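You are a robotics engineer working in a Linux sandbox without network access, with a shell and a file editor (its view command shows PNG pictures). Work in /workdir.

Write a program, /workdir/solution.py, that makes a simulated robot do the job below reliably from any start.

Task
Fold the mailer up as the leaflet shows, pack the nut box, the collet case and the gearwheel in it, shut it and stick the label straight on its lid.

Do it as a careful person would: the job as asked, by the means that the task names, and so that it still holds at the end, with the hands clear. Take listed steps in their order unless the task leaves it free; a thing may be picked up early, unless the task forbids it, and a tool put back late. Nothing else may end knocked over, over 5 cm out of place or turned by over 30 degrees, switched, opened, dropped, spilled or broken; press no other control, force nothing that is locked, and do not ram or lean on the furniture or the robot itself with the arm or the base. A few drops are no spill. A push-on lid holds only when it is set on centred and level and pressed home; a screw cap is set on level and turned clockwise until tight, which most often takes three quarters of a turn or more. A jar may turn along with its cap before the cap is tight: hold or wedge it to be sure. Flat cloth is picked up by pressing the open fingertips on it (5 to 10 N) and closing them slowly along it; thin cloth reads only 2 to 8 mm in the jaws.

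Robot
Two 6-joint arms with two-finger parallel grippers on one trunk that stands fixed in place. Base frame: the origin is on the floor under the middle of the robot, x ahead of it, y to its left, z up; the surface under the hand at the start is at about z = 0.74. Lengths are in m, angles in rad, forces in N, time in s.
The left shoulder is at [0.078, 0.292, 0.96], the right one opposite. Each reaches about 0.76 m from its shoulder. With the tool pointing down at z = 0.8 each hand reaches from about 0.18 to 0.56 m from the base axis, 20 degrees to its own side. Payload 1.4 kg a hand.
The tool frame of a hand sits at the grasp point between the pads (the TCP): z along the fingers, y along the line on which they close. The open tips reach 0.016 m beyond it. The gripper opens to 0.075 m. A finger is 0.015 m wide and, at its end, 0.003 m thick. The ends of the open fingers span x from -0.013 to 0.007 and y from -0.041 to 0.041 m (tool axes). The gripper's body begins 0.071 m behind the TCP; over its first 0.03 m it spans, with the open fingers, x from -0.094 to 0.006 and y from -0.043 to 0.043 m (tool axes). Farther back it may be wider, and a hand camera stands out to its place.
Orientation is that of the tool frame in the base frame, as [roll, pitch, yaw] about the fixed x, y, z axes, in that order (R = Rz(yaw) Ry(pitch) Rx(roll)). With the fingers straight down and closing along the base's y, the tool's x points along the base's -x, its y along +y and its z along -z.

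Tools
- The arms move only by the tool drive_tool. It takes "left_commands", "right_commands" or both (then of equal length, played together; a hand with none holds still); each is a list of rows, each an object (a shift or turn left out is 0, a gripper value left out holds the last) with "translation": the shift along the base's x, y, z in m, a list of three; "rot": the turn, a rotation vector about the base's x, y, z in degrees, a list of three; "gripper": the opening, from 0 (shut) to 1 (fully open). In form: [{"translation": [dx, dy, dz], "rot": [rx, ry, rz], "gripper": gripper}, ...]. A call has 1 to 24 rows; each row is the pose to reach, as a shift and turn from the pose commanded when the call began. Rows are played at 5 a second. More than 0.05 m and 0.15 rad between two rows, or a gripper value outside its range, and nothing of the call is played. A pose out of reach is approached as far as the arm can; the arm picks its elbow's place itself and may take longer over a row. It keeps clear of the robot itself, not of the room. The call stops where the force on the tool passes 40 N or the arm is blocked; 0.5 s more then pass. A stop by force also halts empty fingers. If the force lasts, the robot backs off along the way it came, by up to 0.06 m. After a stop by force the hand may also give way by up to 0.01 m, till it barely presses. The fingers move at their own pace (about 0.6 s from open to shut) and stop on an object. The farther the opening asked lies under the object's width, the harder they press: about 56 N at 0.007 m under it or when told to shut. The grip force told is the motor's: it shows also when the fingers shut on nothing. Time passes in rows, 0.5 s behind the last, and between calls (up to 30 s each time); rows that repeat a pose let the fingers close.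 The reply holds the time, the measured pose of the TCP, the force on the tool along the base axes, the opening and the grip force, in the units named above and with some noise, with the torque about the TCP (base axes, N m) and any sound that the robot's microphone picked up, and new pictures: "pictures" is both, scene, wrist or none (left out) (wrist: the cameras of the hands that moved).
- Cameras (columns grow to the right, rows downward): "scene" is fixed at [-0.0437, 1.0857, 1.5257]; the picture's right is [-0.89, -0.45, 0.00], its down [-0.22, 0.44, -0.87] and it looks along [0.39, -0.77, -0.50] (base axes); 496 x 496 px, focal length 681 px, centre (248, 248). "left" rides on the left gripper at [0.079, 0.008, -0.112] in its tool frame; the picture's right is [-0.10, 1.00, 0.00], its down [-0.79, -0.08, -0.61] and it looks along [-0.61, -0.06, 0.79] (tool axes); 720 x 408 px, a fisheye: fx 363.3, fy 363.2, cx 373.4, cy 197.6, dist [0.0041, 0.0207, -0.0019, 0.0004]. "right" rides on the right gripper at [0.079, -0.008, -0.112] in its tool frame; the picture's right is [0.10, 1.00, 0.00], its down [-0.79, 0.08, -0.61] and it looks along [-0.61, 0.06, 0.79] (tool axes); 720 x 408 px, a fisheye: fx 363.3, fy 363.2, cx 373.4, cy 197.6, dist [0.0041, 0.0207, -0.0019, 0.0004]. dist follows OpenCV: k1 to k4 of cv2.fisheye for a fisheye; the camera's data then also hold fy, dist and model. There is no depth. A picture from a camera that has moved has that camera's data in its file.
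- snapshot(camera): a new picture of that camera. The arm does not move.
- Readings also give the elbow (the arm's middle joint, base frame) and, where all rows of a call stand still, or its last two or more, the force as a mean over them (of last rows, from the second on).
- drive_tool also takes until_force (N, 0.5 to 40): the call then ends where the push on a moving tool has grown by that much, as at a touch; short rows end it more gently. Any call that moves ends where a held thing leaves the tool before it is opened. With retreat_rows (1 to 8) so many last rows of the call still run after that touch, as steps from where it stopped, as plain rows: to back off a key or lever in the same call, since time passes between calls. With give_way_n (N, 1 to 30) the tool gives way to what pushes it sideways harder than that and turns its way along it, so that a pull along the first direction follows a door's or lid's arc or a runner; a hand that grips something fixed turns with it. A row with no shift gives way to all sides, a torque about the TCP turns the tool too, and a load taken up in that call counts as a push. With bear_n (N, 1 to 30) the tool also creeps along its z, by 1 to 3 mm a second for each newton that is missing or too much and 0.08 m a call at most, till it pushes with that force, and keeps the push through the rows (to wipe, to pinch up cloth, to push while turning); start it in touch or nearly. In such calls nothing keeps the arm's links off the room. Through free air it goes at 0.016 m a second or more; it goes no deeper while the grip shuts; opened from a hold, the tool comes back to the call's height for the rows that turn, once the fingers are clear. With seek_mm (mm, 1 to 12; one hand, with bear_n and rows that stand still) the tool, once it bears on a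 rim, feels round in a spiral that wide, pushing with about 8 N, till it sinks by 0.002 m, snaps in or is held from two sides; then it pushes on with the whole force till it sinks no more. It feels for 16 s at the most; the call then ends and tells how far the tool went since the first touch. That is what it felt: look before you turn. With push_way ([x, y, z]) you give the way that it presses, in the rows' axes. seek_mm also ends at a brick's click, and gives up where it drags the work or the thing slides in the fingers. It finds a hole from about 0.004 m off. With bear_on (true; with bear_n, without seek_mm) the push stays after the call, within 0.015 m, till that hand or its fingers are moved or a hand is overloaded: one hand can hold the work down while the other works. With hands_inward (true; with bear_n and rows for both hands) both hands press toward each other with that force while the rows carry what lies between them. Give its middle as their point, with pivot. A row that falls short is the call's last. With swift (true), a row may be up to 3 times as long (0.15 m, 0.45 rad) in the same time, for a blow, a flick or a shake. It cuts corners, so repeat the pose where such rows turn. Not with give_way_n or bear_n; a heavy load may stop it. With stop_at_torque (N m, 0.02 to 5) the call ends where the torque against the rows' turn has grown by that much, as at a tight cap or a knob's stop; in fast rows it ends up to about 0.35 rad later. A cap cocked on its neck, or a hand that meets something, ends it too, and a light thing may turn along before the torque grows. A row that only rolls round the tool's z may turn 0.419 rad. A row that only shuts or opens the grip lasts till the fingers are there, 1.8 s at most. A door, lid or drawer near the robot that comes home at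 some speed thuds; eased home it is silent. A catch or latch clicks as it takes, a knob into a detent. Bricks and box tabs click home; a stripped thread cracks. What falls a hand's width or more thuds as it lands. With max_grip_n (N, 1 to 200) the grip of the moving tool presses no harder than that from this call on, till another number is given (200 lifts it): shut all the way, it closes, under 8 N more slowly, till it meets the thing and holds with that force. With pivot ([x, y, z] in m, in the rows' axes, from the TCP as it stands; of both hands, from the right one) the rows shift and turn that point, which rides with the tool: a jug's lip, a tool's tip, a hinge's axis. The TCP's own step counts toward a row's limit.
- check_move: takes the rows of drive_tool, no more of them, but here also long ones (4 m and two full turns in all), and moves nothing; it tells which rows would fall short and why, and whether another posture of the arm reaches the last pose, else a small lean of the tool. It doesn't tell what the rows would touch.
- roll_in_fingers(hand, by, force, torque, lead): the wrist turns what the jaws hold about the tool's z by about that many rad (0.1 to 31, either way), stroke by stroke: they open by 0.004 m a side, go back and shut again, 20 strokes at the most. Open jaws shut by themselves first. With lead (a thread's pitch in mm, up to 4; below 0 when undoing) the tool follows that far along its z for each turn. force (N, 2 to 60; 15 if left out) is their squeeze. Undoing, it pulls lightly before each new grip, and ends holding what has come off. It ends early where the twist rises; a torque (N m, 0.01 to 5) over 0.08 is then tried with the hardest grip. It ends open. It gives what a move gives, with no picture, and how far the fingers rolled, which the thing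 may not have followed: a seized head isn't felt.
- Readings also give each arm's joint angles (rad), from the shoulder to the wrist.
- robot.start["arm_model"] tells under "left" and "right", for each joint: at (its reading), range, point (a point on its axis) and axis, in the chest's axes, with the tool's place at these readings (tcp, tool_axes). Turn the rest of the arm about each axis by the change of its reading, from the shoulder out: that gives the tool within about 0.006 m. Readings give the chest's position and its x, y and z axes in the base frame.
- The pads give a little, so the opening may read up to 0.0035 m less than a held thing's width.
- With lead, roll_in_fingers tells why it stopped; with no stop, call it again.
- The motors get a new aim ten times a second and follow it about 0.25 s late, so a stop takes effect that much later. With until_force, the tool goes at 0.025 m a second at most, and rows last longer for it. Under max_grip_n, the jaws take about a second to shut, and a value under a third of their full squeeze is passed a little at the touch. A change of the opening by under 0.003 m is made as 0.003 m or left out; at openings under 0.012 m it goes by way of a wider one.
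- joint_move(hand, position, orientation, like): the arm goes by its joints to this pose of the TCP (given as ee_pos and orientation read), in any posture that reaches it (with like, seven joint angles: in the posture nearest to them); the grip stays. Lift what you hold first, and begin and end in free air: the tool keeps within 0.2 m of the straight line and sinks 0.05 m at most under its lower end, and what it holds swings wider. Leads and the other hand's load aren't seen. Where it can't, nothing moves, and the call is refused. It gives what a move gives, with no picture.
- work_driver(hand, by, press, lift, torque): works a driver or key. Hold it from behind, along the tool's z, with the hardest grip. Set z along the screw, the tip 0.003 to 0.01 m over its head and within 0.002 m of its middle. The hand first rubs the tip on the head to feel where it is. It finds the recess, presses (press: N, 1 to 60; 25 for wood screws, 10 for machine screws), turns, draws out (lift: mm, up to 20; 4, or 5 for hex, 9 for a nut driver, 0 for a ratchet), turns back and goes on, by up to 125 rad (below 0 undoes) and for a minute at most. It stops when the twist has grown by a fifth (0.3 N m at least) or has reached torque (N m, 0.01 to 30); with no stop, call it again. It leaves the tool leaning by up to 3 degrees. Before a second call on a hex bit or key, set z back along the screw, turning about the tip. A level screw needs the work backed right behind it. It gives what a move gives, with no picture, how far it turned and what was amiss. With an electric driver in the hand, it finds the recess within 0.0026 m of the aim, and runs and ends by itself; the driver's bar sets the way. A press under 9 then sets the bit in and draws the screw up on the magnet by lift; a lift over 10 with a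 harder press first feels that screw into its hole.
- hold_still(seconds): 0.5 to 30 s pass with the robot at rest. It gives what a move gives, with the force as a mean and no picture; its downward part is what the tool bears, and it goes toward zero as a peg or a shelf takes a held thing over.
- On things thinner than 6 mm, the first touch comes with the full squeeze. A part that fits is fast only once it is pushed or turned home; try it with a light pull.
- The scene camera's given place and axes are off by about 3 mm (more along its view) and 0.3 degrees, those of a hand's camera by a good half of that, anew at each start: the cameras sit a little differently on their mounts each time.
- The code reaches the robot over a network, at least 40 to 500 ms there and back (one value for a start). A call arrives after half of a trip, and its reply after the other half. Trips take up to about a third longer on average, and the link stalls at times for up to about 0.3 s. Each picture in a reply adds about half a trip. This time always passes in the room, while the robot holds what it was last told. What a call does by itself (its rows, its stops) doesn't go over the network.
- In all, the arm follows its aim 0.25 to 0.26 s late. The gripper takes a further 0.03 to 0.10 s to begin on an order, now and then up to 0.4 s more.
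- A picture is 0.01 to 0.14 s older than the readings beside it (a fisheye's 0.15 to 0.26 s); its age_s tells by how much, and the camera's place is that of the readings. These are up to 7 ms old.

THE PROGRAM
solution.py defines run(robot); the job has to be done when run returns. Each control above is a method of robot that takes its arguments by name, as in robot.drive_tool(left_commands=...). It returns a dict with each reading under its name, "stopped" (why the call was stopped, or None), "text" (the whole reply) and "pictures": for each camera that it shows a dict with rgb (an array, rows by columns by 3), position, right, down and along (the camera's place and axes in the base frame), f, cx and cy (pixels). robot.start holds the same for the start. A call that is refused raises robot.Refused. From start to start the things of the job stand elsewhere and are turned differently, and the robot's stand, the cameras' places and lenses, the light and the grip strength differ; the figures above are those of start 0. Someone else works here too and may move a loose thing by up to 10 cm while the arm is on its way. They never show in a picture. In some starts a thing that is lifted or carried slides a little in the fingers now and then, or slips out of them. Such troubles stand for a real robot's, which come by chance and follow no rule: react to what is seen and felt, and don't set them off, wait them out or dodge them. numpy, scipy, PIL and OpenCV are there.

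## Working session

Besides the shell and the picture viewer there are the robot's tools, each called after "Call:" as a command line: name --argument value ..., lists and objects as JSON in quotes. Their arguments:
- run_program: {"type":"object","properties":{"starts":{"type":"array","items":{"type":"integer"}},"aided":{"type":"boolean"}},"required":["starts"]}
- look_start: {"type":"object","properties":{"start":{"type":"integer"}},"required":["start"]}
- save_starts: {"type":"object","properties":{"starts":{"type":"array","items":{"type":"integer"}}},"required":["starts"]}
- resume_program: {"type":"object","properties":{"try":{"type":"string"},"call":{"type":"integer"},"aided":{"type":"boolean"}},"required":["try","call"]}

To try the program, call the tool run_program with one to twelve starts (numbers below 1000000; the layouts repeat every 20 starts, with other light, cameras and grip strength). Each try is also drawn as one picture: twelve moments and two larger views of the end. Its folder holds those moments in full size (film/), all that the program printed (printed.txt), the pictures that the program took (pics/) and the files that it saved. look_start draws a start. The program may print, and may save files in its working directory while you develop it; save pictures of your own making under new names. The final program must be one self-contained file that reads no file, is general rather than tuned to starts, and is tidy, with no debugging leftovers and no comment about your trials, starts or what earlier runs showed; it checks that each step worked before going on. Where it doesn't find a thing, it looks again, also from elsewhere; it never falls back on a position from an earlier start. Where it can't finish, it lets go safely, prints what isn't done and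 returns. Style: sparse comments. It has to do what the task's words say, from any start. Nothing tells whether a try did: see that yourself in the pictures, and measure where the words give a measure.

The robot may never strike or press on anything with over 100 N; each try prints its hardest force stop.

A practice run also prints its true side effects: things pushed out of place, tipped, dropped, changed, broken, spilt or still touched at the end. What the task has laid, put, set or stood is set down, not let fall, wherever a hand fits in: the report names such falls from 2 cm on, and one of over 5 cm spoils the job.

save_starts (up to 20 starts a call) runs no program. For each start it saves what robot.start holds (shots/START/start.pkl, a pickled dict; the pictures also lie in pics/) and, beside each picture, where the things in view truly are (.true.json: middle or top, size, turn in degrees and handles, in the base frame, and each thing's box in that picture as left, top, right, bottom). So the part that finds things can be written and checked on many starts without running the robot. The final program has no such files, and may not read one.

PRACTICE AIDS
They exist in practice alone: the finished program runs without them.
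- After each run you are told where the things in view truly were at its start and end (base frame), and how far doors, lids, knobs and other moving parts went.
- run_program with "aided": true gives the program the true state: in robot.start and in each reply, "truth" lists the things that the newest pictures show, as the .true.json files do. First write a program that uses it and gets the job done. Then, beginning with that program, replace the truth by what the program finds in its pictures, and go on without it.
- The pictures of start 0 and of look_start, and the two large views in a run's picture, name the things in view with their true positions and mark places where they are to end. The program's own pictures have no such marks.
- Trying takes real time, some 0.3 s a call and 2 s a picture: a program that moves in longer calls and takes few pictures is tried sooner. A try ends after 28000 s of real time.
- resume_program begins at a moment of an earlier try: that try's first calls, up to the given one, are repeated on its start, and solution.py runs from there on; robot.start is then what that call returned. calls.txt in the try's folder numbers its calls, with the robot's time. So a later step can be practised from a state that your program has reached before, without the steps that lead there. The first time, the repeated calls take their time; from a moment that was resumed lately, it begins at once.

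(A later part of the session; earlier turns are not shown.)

```bash
cd /workdir/sol; export OMP_NUM_THREADS=1; f(){ python3 rp.py $1 c $2 $3 | tail -n +2 | cut -c1-170 | sed -E 's/(fold_side|raise_back):[0-9]*\.//; s/ z[0-9.-]+ / /'; }; f 105_start2 143 147; echo; f 105_start5 296 335; echo; f 105_start9 317 336 | grep -v look; python3 rv.py 105_2:147 105_5:356 105_0:462 105_5:296
```

```text
143 373 press:1064.travel:974  l(146,28,54) lag(-1,-0,-5) f(0,0,0) o0  
144 374 press:1065  l(150,18,15) lag(-0,-0,-5) f(0,0,0) o0  
145 376 press:1067  l(150,18,8) lag(5,-5,2) f(0,0,-4) o0  
146 379 press:1068  l(150,18,8) lag(5,-3,0) f(0,0,-22) o0  stopped in row 6 (left hand): the arm was blocked (hand on something outside); the command
147 379  snap M(13,2,1,0) front83 

296 803 look:1013.snap:984 snap M(-4,-1,-1,0) Lbe-7 front77 back64 Rt6 
297 809 stand_wall:1612.travel:974  r(125,-149,83) lag(47,-0,-72) f(0,0,0) o0  
298 812 stand_wall:1612.travel:974  r(125,-149,83) lag(-1,1,-1) f(0,0,0) o0  
299 814 stand_wall:1613  r(125,-99,73) lag(3,-1,0) f(0,0,0) o0  
300 818 stand_wall:1614  r(49,-90,98) lag(-8,6,5) f(-2,-0,0) o0  
301 820 stand_wall:1615  r(125,-149,83) lag(-1,2,3) f(0,0,0) o0  
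302 826 stand_wall:1612.travel:974  r(-84,-120,37) lag(-153,28,-97) f(0,0,0) o0  
303 832 stand_wall:1612.travel:974  r(-84,-120,37) lag(-60,19,-74) f(0,0,0) o0  
304 837 stand_wall:1612.travel:974  r(-84,-120,37) lag(0,5,-6) f(0,0,0) o0  
305 838 stand_wall:1612.travel:974  r(-84,-120,37) lag(2,2,1) f(0,0,0) o0  
306 839 stand_wall:1613  r(-84,-70,27) lag(0,-0,0) f(0,0,0) o0  
307 842 stand_wall:1614  r(-56,-70,34) lag(12,3,3) f(2,0,0) o0  
308 843 stand_wall:1615  r(-84,-120,37) lag(-1,2,2) f(0,0,0) o0  
309 849 roll_over:1660.travel:974  r(-17,-116,133) lag(1,-1,1) f(0,0,0) o72  
310 850 roll_over:1661  r(1,-100,91) lag(2,-2,-1) f(0,0,0) o72  
311 853 roll_over:1666  r(8,-86,83) lag(1,27,30) f(0,0,-0) o66  
312 857 roll_over:1666  r(8,-39,71) lag(1,10,9) f(-0,1,-0) o65  
313 859 roll_over:1666  r(8,-46,49) lag(0,2,5) f(-0,1,-1) o65  
314 862 roll_over:1666  r(8,-56,37) lag(-1,-0,-6) f(0,0,-0) o65  
315 863 latch:1674  r(4,-76,40) lag(-1,-7,1) f(0,0,0) o65  
316 865 latch:1675  r(-24,-80,79) lag(6,-3,-3) f(0,0,0) o64  
317 867 latch:1676  r(-24,-80,79) lag(6,-3,-3) f(0,0,0) o64  
318 870 latch:1677  r(-24,-82,71) lag(4,-4,-3) f(0,0,-4) o63  
319 872 latch:1678  r(-24,-82,70) lag(4,1,-0) f(3,0,-18) o63  
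320 878 latch:1679  r(-24,-82,70) lag(4,2,-0) f(3,0,-18) o63  
321 880 latch:1685  r(-24,-82,70) lag(5,3,2) f(5,0,-27) o63  
322 883 latch:1685.wait:314 hold  
323 885 latch:1685  r(-24,-82,70) lag(5,4,2) f(5,0,-27) o63  
324 888 latch:1685.wait:314 hold  
325 890 latch:1685  r(-24,-82,70) lag(5,4,2) f(5,0,-27) o63  
326 891 latch:1685  r(-24,-82,70) lag(6,6,6) f(6,0,-30) o63  
327 894 latch:1685.wait:314 hold  
328 901 latch:1685  r(-24,-82,70) lag(5,6,6) f(6,0,-30) o63  
329 904 latch:1685.wait:314 hold  
330 910 latch:1685  r(-24,-82,70) lag(5,6,6) f(6,0,-30) o63  
331 912 latch:1685  r(-24,-82,70) lag(6,7,7) f(6,0,-32) o63  
332 915 latch:1685.wait:314 hold  
333 922 latch:1685  r(-24,-82,70) lag(5,7,8) f(6,0,-32) o63  
334 924 latch:1685.wait:314 hold  
335 931 latch:1685  r(-24,-82,70) lag(5,8,8) f(6,0,-32) o63  

317 787 stand_wall:1612.travel:974  r(-81,-120,39) lag(0,29,-55) f(0,0,0) o0  
318 790 stand_wall:1612.travel:974  r(-81,-120,39) lag(-1,-2,-2) f(0,0,0) o0  
319 792 stand_wall:1613  r(-81,-70,29) lag(2,-2,-0) f(0,0,0) o0  
320 794 stand_wall:1614  r(-56,-70,34) lag(10,2,2) f(2,0,0) o0  
321 795 stand_wall:1615  r(-81,-120,39) lag(0,0,-0) f(0,0,0) o0  
322 800 roll_over:1660.travel:974  r(-17,-113,131) lag(1,-1,1) f(0,0,0) o72  
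323 801 roll_over:1661  r(1,-96,89) lag(1,0,0) f(0,0,0) o72  
324 804 roll_over:1666  r(8,-83,80) lag(1,0,2) f(0,0,-0) o45  
325 807 roll_over:1666  r(8,-40,68) lag(2,3,3) f(0,1,-0) o46  
326 809 roll_over:1666  r(8,-46,49) lag(1,0,-1) f(-0,1,-1) o37  
327 810 roll_over:1666  r(8,-56,37) lag(0,1,-3) f(0,0,-0) o29  
328 811 latch:1674  r(4,-76,40) lag(1,-4,1) f(0,0,0) o29  
329 813 latch:1675  r(-24,-80,79) lag(4,-6,-5) f(0,0,0) o29  
330 815 latch:1676  r(-24,-80,79) lag(3,-5,-4) f(0,0,0) o26  
331 818 latch:1677  r(-24,-82,71) lag(-1,-6,-6) f(0,0,-4) o22  stopped in row 10 (right hand): the held thing left the tool; the commanded pose is no
332 820 latch:1677  l(-8,56,9) lag(5,-8,4) f(0,0,-20) o0 r(-24,-82,71) lag(-0,-4,-4) z74.7 f(0,0,-4) o21  
333 821 latch:1678  r(-24,-82,70) lag(1,-4,-3) f(3,0,-18) o21  
334 824 latch:1679  r(-24,-82,70) lag(1,0,-2) f(3,0,-18) o9  
335 825 latch:1685  r(-24,-82,70) lag(1,0,0) f(5,-0,-27) o9  
336 828 latch:1685.wait:314 hold  
105_start5 n356r 0.94 (3,0,-0)  Lbe-7 front81 back83 Ri93
105_start0 n462l 0.93 (-1,4,-0) Li 95/81 Ro90 Ri89 Rt92 Rfe90 back88 Rw7 front89 Li81
105_start5 n296r 0.91 (4,1,1)  Lbe-7 front77 back64 Ri92 Rt6
```

View /workdir/v/a.png

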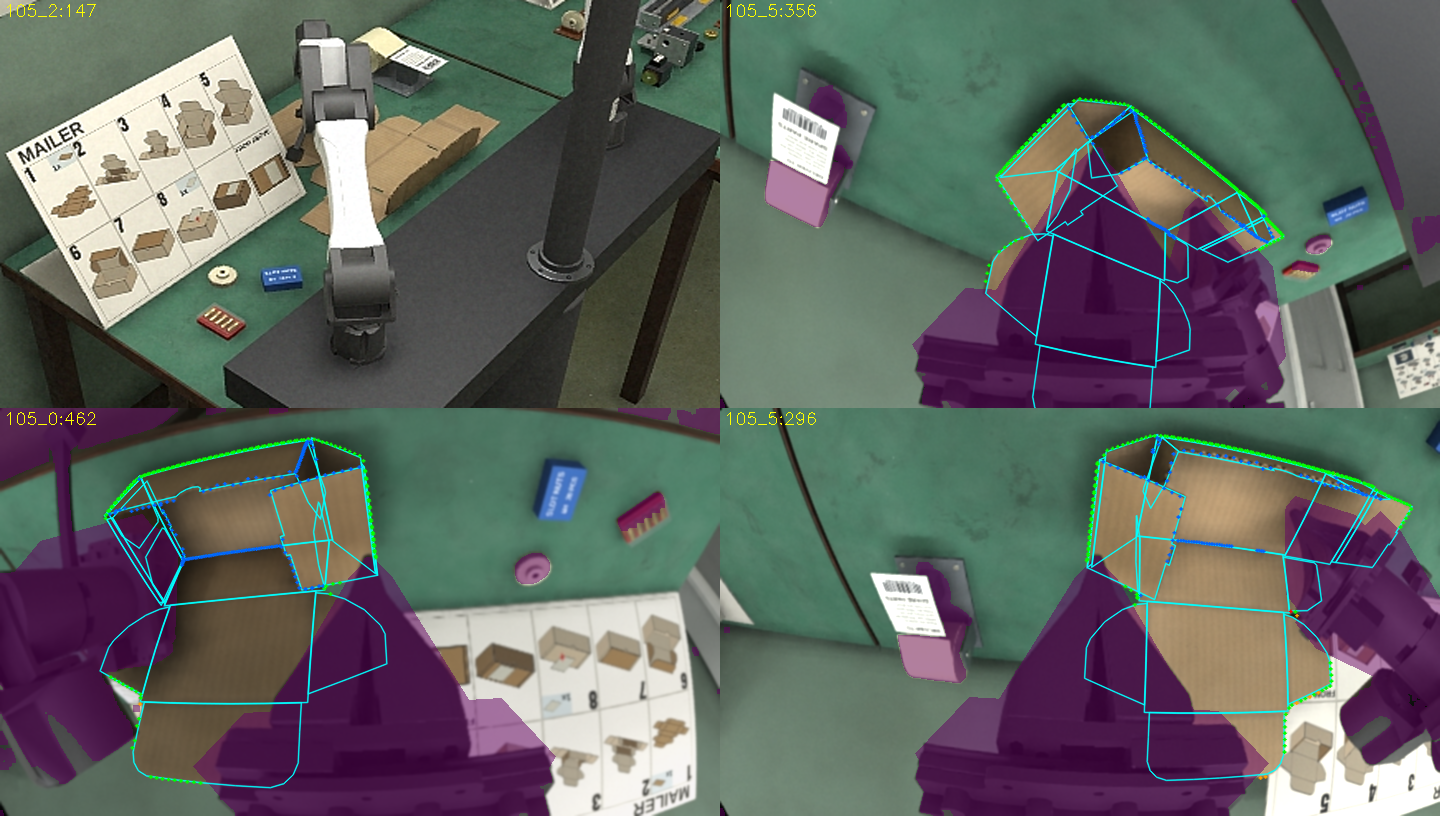

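```bash
cd /workdir/sol; ls; wc -l p1.py p2.py p3.py p4.py; cat mk; cat wrap.py
```

```text
cal.pkl
dry.py
dv.py
dv0.py
ed.py
ev.py
mk
opt.py
p1.py
p2.py
p3.py
p4.py
rec.py
rp.py
rv.py
s1.py
sc.py
t0.py
t1.py
t10.py
t11.py
t12.py
t13.py
t14.py
t15.py
t2.py
t20.py
t21.py
t22.py
t23.py
t3.py
t30.py
t31.py
t32.py
t33.py
t4.py
t5.py
t6.py
t7.py
t8.py
t9.py
tv.py
wrap.py
x1.py
  427 p1.py
  436 p2.py
  291 p3.py
  720 p4.py
 1874 total
#!/usr/bin/env python3
# mk [final] | mk KEY=VALUE ... [cp=RUN:N]
import sys,pickle,base64,glob,py_compile
src=''.join(open(f'/workdir/sol/p{i}.py').read() for i in(1,2,3,4)); O=dict(TMAX='4000',LAST='99',FIX='12',SCENE='1',FILM='()',CP='None'); extra=''
if sys.argv[1:]!=['final']:
    for a in sys.argv[1:]:
        k,v=a.split('=',1)
        if k=='cp':
            r,n=v.split(':'); L=pickle.load(open(glob.glob(f'/workdir/runs/{r}/log.pkl')[0],'rb')); e=[e for e in L['acts'] if e['n']<=int(n)][-1]
            O['CP']='pickle.loads(__import__("base64").b64decode(%r))'%base64.b64encode(pickle.dumps(dict(start=L['start'],cp=e['cp'],n=e['n'],step=e['step']))); print('resume at call',e['n'],e['what'])
        elif k=='x': extra=open(v).read()
        else: O[k]=v
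    src+=open('/workdir/sol/wrap.py').read()+''.join(f'{k}={v}\n' for k,v in O.items())+extra
open('/workdir/solution.py','w').write(src); py_compile.compile('/workdir/solution.py',doraise=True)


# ================================================================ dev wrapper
import pickle, sys, traceback, time
NAMES={'front wall':'front','back wall':'back','lid':'lid','tuck flap':'flap'}
for _w in('left','right'): NAMES.update({f'{_w} {a}':f'{_w} {b}' for a,b in(('front ear',)*2,('back ear',)*2,('outer wall','outer'),('wall top','top'),('inner wall','inner'),('lid wing','wing'))})
class Done(BaseException): pass
LOG=dict(calls=[],sees=[],acts=[],finds=[]); D=dict(n=0,t=0,truth=None,job=None,folds={})
ARMKEYS='q reading opening grip command goal force torque contact cast in_step'.split()
def dump_job(job):
    import copy
    d={k:v for k,v in vars(job).items() if k not in('body','left','right','arms','eye','holder','start')}
    return copy.deepcopy(dict(job=d,holder=job.holder and job.holder.name,state=job.eye.state,doubt=job.eye.doubt,clicks=job.body.clicks,arms=[{k:getattr(a,k) for k in ARMKEYS} for a in job.arms]))
def load_job(job,s):
    import copy; s=copy.deepcopy(s)
    vars(job).update(s['job']); job.holder=s['holder'] and getattr(job,s['holder']); job.eye.state[:]=s['state']; job.eye.doubt=s['doubt']; job.body.clicks=s['clicks']
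    for a,d in zip(job.arms,s['arms']): vars(a).update(d)
def stack():
    names=[]; f=sys._getframe(2)
    while f and f.f_code.co_name not in('achieve','run'):
        if f.f_code.co_name not in('go','move','play','<lambda>','both','_call','_see','act','_find','<genexpr>'): names.append(f'{f.f_code.co_name}:{f.f_lineno}')
        f=f.f_back
    return names[::-1]
def tfolds(truth): return {NAMES[t['name'][7:]]:t['now'] for t in truth or [] if t['name'][7:] in NAMES and 'now' in t}
def tframe(truth,name='mailer'):
    m=[t for t in truth or [] if t['name']==name]
    return on_table(1e3*m[0]['centre'][0],1e3*m[0]['centre'][1],m[0]['yaw']+90*(name=='mailer')) if m else None
_real_call,_real_see,_real_find=Body.call,Hands.see,find_thing
def _call(body,tool,**k):
    if tool=='hold_still' and SCENE and k['seconds']>=2 and 'latch' not in ''.join(stack()): _call(body,'snapshot',camera='scene')
    if tool=='drive_tool' and any(w in ''.join(stack()[-2:]) for w in FILM): k['pictures']='scene'
    r=_real_call(body,tool,**k); D['n']+=1; D['t']=r.get('clock',D['t']); D['truth']=r.get('truth') if r.get('pictures') else None; job=D['job']
    LOG['calls'].append(dict(n=D['n'],t=D['t'],tool=tool,where=stack(),stopped=r.get('stopped'),heard=re.findall('heard.*',r['text']),truth=D['truth'],pic=bool(r.get('pictures')),frame=job.frame,moved=[h[0] for h in('left','right') if h+'_commands' in k],
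        arms={a.name[0]:dict(goal=a.goal,pose=a.pose(),contact=a.contact,force=a.force,felt=r.get(a.name+'_wrist_force'),opening=a.opening,grip=a.grip,q=a.q) for a in body.arms}))
    if D['t']>TMAX: raise Done
    return r
def _see(job,view,flat=False):
    before=dump_job(job); t=time.process_time(); ok=_real_see(job,view,flat); tf=tfolds(D['truth']); fixed=[]; folds=dict(job.folds)
    for h,v in tf.items():
        if FIX and abs(job.folds[h]-v)>FIX: job.eye.expect(h,v,2); fixed.append(h)
    job.folds=job.eye.folds
    LOG['sees'].append(dict(n=D['n'],t=D['t'],arm=view.arm.name,flat=flat,before=before,ok=ok,fit=getattr(job.eye,'fit',0),frame=job.frame,folds=folds,doubt=np.sqrt(np.diag(job.eye.doubt)),truth=D['truth'],tf=tf,TF=tframe(D['truth']),fixed=fixed,where=stack(),cpu=time.process_time()-t,state=job.eye.state.copy()))
    return ok
def _find(view,name,h,where):
    T=_real_find(view,name,h,where); LOG['finds'].append(dict(n=D['n'],arm=view.arm.name,name=name,h=h,T=T,true=tframe(D['truth'],name),where=stack(),job=dump_job(D['job']) if T is None or name=='label' else None)); return T
Body.call,Hands.see,find_thing=_call,_see,_find
def save(): pickle.dump(LOG,open('log.pkl','wb'))
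def run(robot):
    start=CP['start'] if CP else {k:v for k,v in robot.start.items() if k not in('pictures','truth')}
    class R:
        def __getattr__(s,k): return start if k=='start' else getattr(robot,k)
    LOG['start']=start; job=D['job']=Job(R()); end='finished'
    if CP: load_job(job,CP['cp']); D['n']=CP['n']
    try:
        for i,(what,done,action,most) in enumerate(job.steps()):
            if CP and i<CP['step']: continue
            if i>LAST: end='last'; break
            def act():
                e=dict(step=i,what=what,n=D['n'],t=D['t'],cp=dump_job(job),trouble=None); LOG['acts'].append(e); save()
                try: action()
                except (Trouble,robot.Refused) as x:
                    e['trouble']=str(x)[:150]+' @'+'.'.join(f'{f.name}:{f.lineno}' for f in traceback.extract_tb(x.__traceback__)[1:] if f.name not in('go','move','play'))+f' n{D["n"]}'
                    if SCENE: job.body.call('snapshot',camera='scene')
                    raise
            if not job.achieve(done,act,most): end='NOT DONE '+what; break
        else: job.finish()
    except Done: end='time at '+what
    except Exception: end=traceback.format_exc()[-500:]
    LOG['end']=end; LOG['last']=dump_job(job); save()
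    print(f'{end} t{D["t"]:.0f} troubles {sum(bool(a["trouble"]) for a in LOG["acts"])}')
```

```bash
cd /workdir/sol; cat p1.py
```

```text
"""Fold the mailer, pack it, shut it and label it.

Lengths are in mm, forces in N, joint angles in rad and all other angles in degrees.
The mailer's frame lies under the middle of its base: x toward the lid, y to the left, z up.
"""
import math
import re
from contextlib import suppress
from functools import partial
from itertools import chain

import cv2
import numpy as np
from scipy.spatial.distance import cdist
from scipy.spatial.transform import Rotation

TABLE = 740.0
UP = np.array([0.0, 0.0, 1.0])
DOWN = np.diag([-1.0, 1.0, -1.0])


class Trouble(Exception):
    """A step did not go as planned."""


# ---------------------------------------------------------------- geometry

def sin(a):
    return math.sin(math.radians(a))


def cos(a):
    return math.cos(math.radians(a))


def rotv(v):
    return cv2.Rodrigues(np.array(v, float))[0]


def logr(R):
    return Rotation.from_matrix(R).as_rotvec()


def rx(a):
    return rotv([math.radians(a), 0, 0])


def ry(a):
    return rotv([0, math.radians(a), 0])


def rz(a):
    return rotv([0, 0, math.radians(a)])


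def pose(p=(0, 0, 0), R=np.eye(3)):
    T = np.eye(4)
    T[:3, :3], T[:3, 3] = R, p
    return T


def inv(T):
    return pose(-T[:3, :3].T @ T[:3, 3], T[:3, :3].T)


def apply(T, P):
    return np.asarray(P, float) @ T[:3, :3].T + T[:3, 3]


def heading(T):
    return math.degrees(math.atan2(T[1, 0], T[0, 0]))


def on_table(x, y, yaw=0):
    return pose([x, y, TABLE], rz(yaw))


def gap(A, B):
    """Distance and angle between two poses."""
    return np.linalg.norm(B[:3, 3] - A[:3, 3]), math.degrees(np.linalg.norm(logr(B[:3, :3] @ A[:3, :3].T)))


def between(A, B, u):
    return pose(A[:3, 3] + (B[:3, 3] - A[:3, 3]) * u, rotv(logr(B[:3, :3] @ A[:3, :3].T) * u) @ A[:3, :3])


def row_count(A, B, step, turn):
    d, a = gap(A, B)
    return max(1, math.ceil(max(d / step, a / turn) - 1e-6))


def back(T, d, up=0):
    """The tool pose T drawn back along the fingers and raised."""
    return pose(up * UP - d * T[:3, 2]) @ T


def pitched(yaw, pitch, roll=0):
    return rz(yaw) @ ry(-pitch) @ rx(roll) @ DOWN


def leaning(side, yaw, toward, lean):
    """Fingers that lean toward an azimuth; both azimuths count inward for the given side."""
    return rotv(math.radians(lean) * np.array([sin(-side * toward), -cos(toward), 0])) @ rz(-side * yaw) @ DOWN


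# ---------------------------------------------------------------- the blank

CARD = 3.0


def cut_blank():
    """Each panel as (parent, point on its hinge, hinge axis, outline)."""
    def mirrored(half):
        return half + [(x, -y) for x, y in half[::-1] if y]

    notch = [(-116.5 + 10 * cos(a), 10 * sin(a)) for a in (0, 30, 60, 90)]
    panels = {
        'base': (None, (0, 0), (1, 0), mirrored([(-51.5, 83.2), (51.5, 83.2)])),
        'front': ('base', (-51.5, 0), (-1, 0), mirrored(notch + [(-116.5, 80), (-51.5, 80)])),
        'back': ('base', (51.5, 0), (1, 0), mirrored([(51.5, 80), (116.5, 80)])),
        'lid': ('back', (116.5, 0), (1, 0), mirrored([(116.5, 72.5), (215.5, 72.5)])),
        'flap': ('lid', (215.5, 0), (1, 0), mirrored([(215.5, 68), (258, 68), (266, 65), (272, 59), (275, 50)]))}
    ear = [(54.5, 80), (54.5, 125), (57, 128), (99, 128), (112, 105), (114.5, 80)]
    inner = [(-49, 155.1), (-46.5, 218.1), (-9, 218.1), (-9, 221), (9, 221), (9, 218.1), (46.5, 218.1), (49, 155.1)]
    wing = [(118.5, 72.5), (121, 83), (128, 97), (141, 113), (157, 125), (165, 128), (190, 128), (209, 72.5)]
    for n, s in (('left ', 1), ('right ', -1)):
        for name, parent, y, outline in (
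                ('front ear', 'front', 80, [(-x, y) for x, y in ear]), ('back ear', 'back', 80, ear),
                ('outer', 'base', 83.2, [(-53, 83.2), (-53, 148.3), (53, 148.3), (53, 83.2)]),
                ('top', n + 'outer', 148.3, [(-49, 148.3), (-49, 155.1), (49, 155.1), (49, 148.3)]),
                ('inner', n + 'top', 155.1, inner), ('wing', 'lid', 72.5, wing)):
            panels[n + name] = (parent, (0, s * y), (0, s), [(x, s * y) for x, y in outline])
    return {name: (parent, np.r_[hinge, CARD / 2], np.array([d[1], -d[0], 0.0]), np.array(outline, np.float32))
            for name, (parent, hinge, d, outline) in panels.items()}


PANELS = cut_blank()
HINGES = list(PANELS)[1:]


def unfold(frame, folds):
    """The frame of each panel, to be applied to its coordinates on the flat blank."""
    T = {'base': frame}
    for name in HINGES:
        parent, hinge, axis, _ = PANELS[name]
        R = rotv(axis * math.radians(folds.get(name, 0)))
        T[name] = T[parent] @ pose(hinge - R @ hinge, R)
    return T


# ---------------------------------------------------------------- arms

JOINTS = [0, 1, 3, 4, 5, 6]
STIFFNESS = 1e3 * np.array([80, 80, 80, 10, 10, 10.0])
# How far off each arm may be: joint zeros, joint gains, shoulder shift and tilt, camera shift and turn.
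ARM_DOUBT = np.r_[0.015, 0.02, 0.02, 0.035, 0.035, 0.045, [0.008] * 6, 2, 2, 2, 0.008, 0.018, 1.8, 1.8, 4, [0.003] * 3]
TURN_WEIGHT = 30
TRUNK = 168, 848  # its front face and its top
TIP = np.array([-3.0, 0, 16])
FINGER = np.array([(-3, 2, 12, 5), (0, 3, 0, 5), (-16, 3, 0, 5)] + [(x, 5, -20, 6) for x in (-2, -19, -36)]
                  + [(x, 8, -38, 8) for x in (-4, -32, -60)] + [(x, 15, -53, 14) for x in (-8, -46, -84)], float)
PALM = np.array([(x, y, -71, 15) for x in (-81, -55, -30, -5) for y in (-31, 0, 31)]
                + [(-44, 0, z, 36) for z in (-115, -155)] + [(-44, 0, z, 50) for z in (-205, -265)]
                + [(15, 0, -126, 13), (42, 0, -126, 13), (83, 0, -119, 27)], float)


def hand_parts(opening):
    """Spheres (x, y, z, radius) in the tool frame: two fingers and the rest of the hand."""
    return [(FINGER + [0, opening / 2, 0, 0]) * [1, s, 1, 1] for s in (1, -1)] + [PALM]


class Arm:
    """The kinematics of one arm, its errors, its readings and what it was last told."""

    def __init__(self, name, start):
        model, chest = start['arm_model'][name], np.array(start['chest position'])
        self.name, self.side = name, 1 if name == 'left' else -1
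        self.q0, self.limits = np.array(model['at'])[JOINTS], np.array(model['range'])[JOINTS] + [0.08, -0.08]
        self.limits[2, 0] = 0.4  # a straight elbow misreads forces
        self.points = 1e3 * (np.array(model['point'])[JOINTS] + chest)
        self.axes = np.array(model['axis'])[JOINTS]
        self.axes /= np.linalg.norm(self.axes, axis=1)[:, None]
        self.cross = np.cross(np.eye(3), self.axes[:, None])
        self.tool = pose(1e3 * (model['tcp'] + chest), Rotation.from_matrix(np.transpose(model['tool_axes'])).as_matrix())
        self.errors = np.zeros(len(ARM_DOUBT))
        self.contact = TIP
        self.cast = np.full(3, 4.7)
        self.read(start)
        self.forget()
        self.in_step = True

    def read(self, reply):
        get = lambda key: reply[f'{self.name}_{key}']
        self.q = np.array(get('joint angles'))[JOINTS]
        self.reading = pose(1e3 * np.array(get('ee_pos')), Rotation.from_euler('xyz', get('orientation')).as_matrix())
        self.opening, self.grip = 1e3 * get('opening'), get('gripper_force')

    def forget(self):
        """After a stop the arm stands where it is, and its aim is not exactly known."""
        self.command, self.goal, self.force, self.torque = self.reading, self.pose(), np.zeros(3), np.zeros(3)
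        self.in_step = False

    def chain(self, q):
        """Joint points, joint axes and tool pose, for one posture or many."""
        a = (np.asarray(q) - self.q0)[..., None, None]
        T = np.zeros(a.shape[:-2] + (4, 4))
        T[..., :3, :3] = np.eye(3) + np.sin(a) * self.cross + (1 - np.cos(a)) * (self.cross @ self.cross)
        T[..., :3, 3] = self.points - (T[..., :3, :3] @ self.points[..., None])[..., 0]
        T[..., 3, 3] = 1
        for i in range(1, 6):
            T[..., i, :, :] = T[..., i - 1, :, :] @ T[..., i, :, :]
        R = T[..., :3, :3]
        return ((R @ self.points[..., None])[..., 0] + T[..., :3, 3], (R @ self.axes[..., None])[..., 0],
                T[..., 5, :, :] @ self.tool)

    def fk(self, q):
        return self.chain(q)[2]

    def jacobian(self, q):
        """The tool pose, and how each joint shifts the contact point and turns the tool."""
        points, axes, T = self.chain(q)
        return T, np.vstack([np.cross(axes, apply(T, self.contact) - points).T, axes.T])

    def ik(self, G, q, rounds=40):
        """The posture for pose G and by how much it misses. At a limit the turn gives way, not the contact point."""
        for _ in range(rounds):
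            T, J = self.jacobian(q)
            J[3:] *= TURN_WEIGHT
            miss = np.r_[apply(G - T, self.contact), TURN_WEIGHT * cv2.Rodrigues(G[:3, :3] @ T[:3, :3].T)[0].ravel()]
            for _ in range(3):
                dq = np.linalg.solve(J.T @ J + (3 + 5 * np.linalg.norm(miss)) * np.eye(6), J.T @ miss)
                barred = (q <= self.limits[:, 0]) & (dq < 0) | (q >= self.limits[:, 1]) & (dq > 0)
                if not barred.any():
                    break
                J[:, barred] = 0
            if np.abs(dq).max() < 1e-4:
                break
            q = np.clip(q + dq / max(1, np.abs(dq).max() / 0.4), *self.limits.T)
        return q, np.linalg.norm(miss)

    def posture(self, G):
        return min((self.ik(G, q) for q in (self.q, self.q0)), key=lambda found: round(found[1]))

    def offsets(self, q):
        return self.errors[:6] + self.errors[6:12] * (q - self.q0)

    def shoulder(self):
        R = rotv([*self.errors[15:17], 0])
        return pose(self.errors[12:15] + self.points[0] - R @ self.points[0], R)

    def corrected(self, q, reading):
        return self.shoulder() @ self.fk(q + self.offsets(q)) @ inv(self.fk(q)) @ reading

    def pose(self):
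        return self.corrected(self.q, self.reading)

    def lag(self):
        return apply(self.goal, self.contact) - apply(self.pose(), self.contact)

    def command_for(self, G, q, force):
        """The pose to ask for, so that the soft arm truly is at G while it pushes with this force."""
        G = inv(self.shoulder()) @ G
        for _ in range(4):
            q, miss = self.ik(G, q)
            if miss > 15:
                raise Trouble(f'a pose is out of reach of the {self.name} hand')
            bend = self.jacobian(q)[1].T @ np.r_[force, self.torque] / STIFFNESS
            asked = np.clip(q - self.offsets(q) + bend, *(self.limits + [-0.06, 0.06]).T)
            centres, radii = self.spheres([q, asked], 50)
            beyond = centres[..., ::2] - TRUNK
            depth = (radii + 4 - np.linalg.norm(np.maximum(beyond, 0), axis=2) - np.minimum(beyond.max(2), 0)).max()
            if depth < 0.5:
                break
            point, R = apply(G, self.contact), ry(min(depth / 2, 6))  # lean away from the trunk
            G = pose(point - R @ point, R) @ G
        return self.fk(asked), q

    def spheres(self, Q, opening):
        """Centres and radii of spheres that fill the hand and the forearm, for each posture."""
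        points, _, T = self.chain(Q)
        hand = np.vstack(hand_parts(opening))
        centres = hand[:, :3] @ T[:, :3, :3].transpose(0, 2, 1) + T[:, None, :3, 3]
        u = np.array([0, 0.3, 0.6, 0.9])[:, None]
        return (np.concatenate([centres, points[:, 3:4] * (1 - u) + points[:, 2:3] * u], 1),
                np.r_[hand[:, 3], [48] * len(u)])


def block(frame, low, high, margin):
    low, high = np.array(low, float), np.array(high, float)
    return frame @ pose((low + high) / 2), (high - low) / 2, margin


class Body:
    """Plays paths of true tool poses, with forces, on the two arms."""

    def __init__(self, robot):
        self.robot = robot
        self.left, self.right = self.arms = Arm('left', robot.start), Arm('right', robot.start)
        self.left.other, self.right.other = self.right, self.left
        self.clicks = 0

    def call(self, tool, **arguments):
        try:
            reply = getattr(self.robot, tool)(**arguments)
        except self.robot.Refused as refusal:
            raise Trouble(str(refusal)) from None
        if 'left_ee_pos' in reply:
            for arm in self.arms:
                arm.read(reply)
        self.clicks += bool(re.search(r'heard.*click', reply['text']))
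        return reply

    def wait(self, seconds):
        self.call('hold_still', seconds=seconds)

    def move(self, plans, step=30, turn=7, hold=0, **options):
        """Each plan is (poses, force, opening); force and opening are one value or a list with one for each pose.

        A single force is reached gradually, at the end of the move.
        """
        ways = {arm: [arm.goal] + plan[0] for arm, plan in plans.items()}
        marks = []
        for i in range(len(next(iter(ways.values()))) - 1):
            n = max(row_count(way[i], way[i + 1], step, turn) for way in ways.values())
            marks += [(i, k / n) for k in range(1, n + 1)]
        marks += marks[-1:] * hold
        rows, last = [], {arm: arm.command for arm in plans}
        q, start = {arm: arm.q for arm in plans}, {arm: arm.force for arm in plans}
        for k, (i, u) in enumerate(marks):
            row = {}
            for arm, (_, force, opening) in plans.items():
                listed = lambda v: v[min(max(i - 1, 0), len(v) - 1)] * (1 - u) + v[min(i, len(v) - 1)] * u
                if np.ndim(force) == 2:
                    arm.force = listed(force)
                elif force is not None:
                    arm.force = start[arm] + (force - start[arm]) * (k + 1) / len(marks)
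                arm.goal = between(ways[arm][i], ways[arm][i + 1], u)
                command, q[arm] = arm.command_for(arm.goal, q[arm], arm.force)
                row[arm] = command, listed(opening) if np.ndim(opening) else opening
            rows += self.rows_to(last, row, 45, 8)
            last = {arm: row[arm][0] for arm in plans}
        self.play(rows, options)

    @staticmethod
    def rows_to(poses, row, step, turn):
        n = max(row_count(poses[arm], row[arm][0], step, turn) for arm in row)
        return [{arm: (between(poses[arm], T, k / n), opening) for arm, (T, opening) in row.items()}
                for k in range(1, n + 1)]

    def play(self, rows, options, tries=4):
        while rows:
            commands = {}
            for arm in rows[0]:
                commands[arm.name + '_commands'] = listed = []
                for T, opening in (row[arm] for row in rows[:24]):
                    listed.append({'translation': ((T[:3, 3] - arm.command[:3, 3]) / 1e3).tolist(),
                                   'rot': np.degrees(logr(T[:3, :3] @ arm.command[:3, :3].T)).tolist()})
                    if opening is not None:
                        listed[-1]['gripper'] = float(np.clip(opening / 75, 0, 1))
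                arm.command = T
            reply = self.call('drive_tool', **commands, **options)
            why = reply['stopped'] or ''
            if 'left the tool' in why and tries:
                idle = {arm: (arm.command, None) for arm in self.arms}
                rows = [{**idle, **row} for row in rows[int(re.findall(r'\d+', why)[0]) - 1:]]
                for arm in self.arms:
                    arm.command, arm.in_step = arm.reading, False
                rows[:1] = self.rows_to({arm: arm.command for arm in self.arms}, rows[0], 20, 4)
                tries -= 1
                continue
            short = re.search(r'^(left|right) hand.*', reply['text'], re.M)
            if why or short:
                for arm in self.arms:
                    arm.forget()
                raise Trouble(why or short[0])
            rows = rows[24:]

    def get_in_step(self, arm):
        """In free air, make the robot's aim exactly the one that is kept here."""
        if not arm.in_step:
            like = np.zeros(7)
            like[JOINTS] = arm.q
            with suppress(Trouble):
                self.call('joint_move', hand=arm.name, position=(arm.command[:3, 3] / 1e3).tolist(), like=like.tolist(),
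                          orientation=Rotation.from_matrix(arm.command[:3, :3]).as_euler('xyz').tolist())
                arm.in_step = True

    def intrusion(self, arm, Q, opening, blocks):
        """How far the arm reaches into the margins round the blocks and the other arm, for each posture."""
        centres, radii = arm.spheres(np.atleast_2d(Q), opening)
        frames, half, margin = map(np.array, zip(*blocks))
        P = centres.reshape(-1, 3)
        out = np.abs((P - frames[:, None, :3, 3]) @ frames[:, :3, :3]) - half[:, None]
        distance = np.sqrt((np.maximum(out, 0) ** 2).sum(2)) + np.minimum(out.max(2), 0) - margin[:, None]
        others, sizes = arm.other.spheres([arm.other.q + arm.other.offsets(arm.other.q)], arm.other.opening)
        nearest = np.minimum(distance.min(0), (cdist(P, others[0]) - sizes - 20).min(1))
        return (radii - nearest.reshape(len(centres), -1)).max(1)

    def route(self, arm, G, opening, blocks):
        """Postures that lead to pose G and keep clear of things."""
        first = arm.ik(arm.goal, arm.q)[0]
        last, miss = arm.posture(G)
        if miss > 15:
            raise Trouble(f'a pose is out of reach of the {arm.name} hand')
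        at_start, at_end = self.intrusion(arm, [first, last], opening, blocks)

        def judge(vias):
            stops = [first, *vias, last]
            Q = np.vstack([np.linspace(a, b, 2 + int(np.abs(b - a) @ [16, 16, 14, 10, 8, 5]))[:-1]
                           for a, b in zip(stops, stops[1:])] + [last])
            run = np.r_[0, np.cumsum(np.linalg.norm(np.diff(Q, axis=0) * [400, 400, 350, 250, 200, 120], axis=1))]
            allowed = np.maximum(0, np.maximum(at_start - run / 4, at_end - (run[-1] - run) / 4))
            excess = np.maximum(0, self.intrusion(arm, Q, opening, blocks) - allowed)
            return (excess ** 2).sum() + run[-1] / 30, excess.max(), vias, Q

        best = judge(np.linspace(first, last, 4)[1:3])
        if best[1] > 2:
            backs = (0, 0), (50, 20), (20, 80), (70, 130)
            outs, ins = ([arm.ik(back(T, *b), q, 15)[0] for b in backs] for T, q in ((arm.goal, first), (G, last)))
            best = min([best] + [judge(np.array([a, b])) for a in outs for b in ins], key=lambda found: found[0])
        random = np.random.default_rng(0)
        for k in range(250):
            if best[1] < 3:
                break
            shift = random.normal(size=(2, 6)) * (random.random((2, 6)) < 0.5) * (0.08, 0.3)[k % 2]
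            best = min(best, judge(np.clip(best[2] + shift, *arm.limits.T)), key=lambda found: found[0])
        return list(arm.fk(best[3][1:-1])) + [G], best[1]
```

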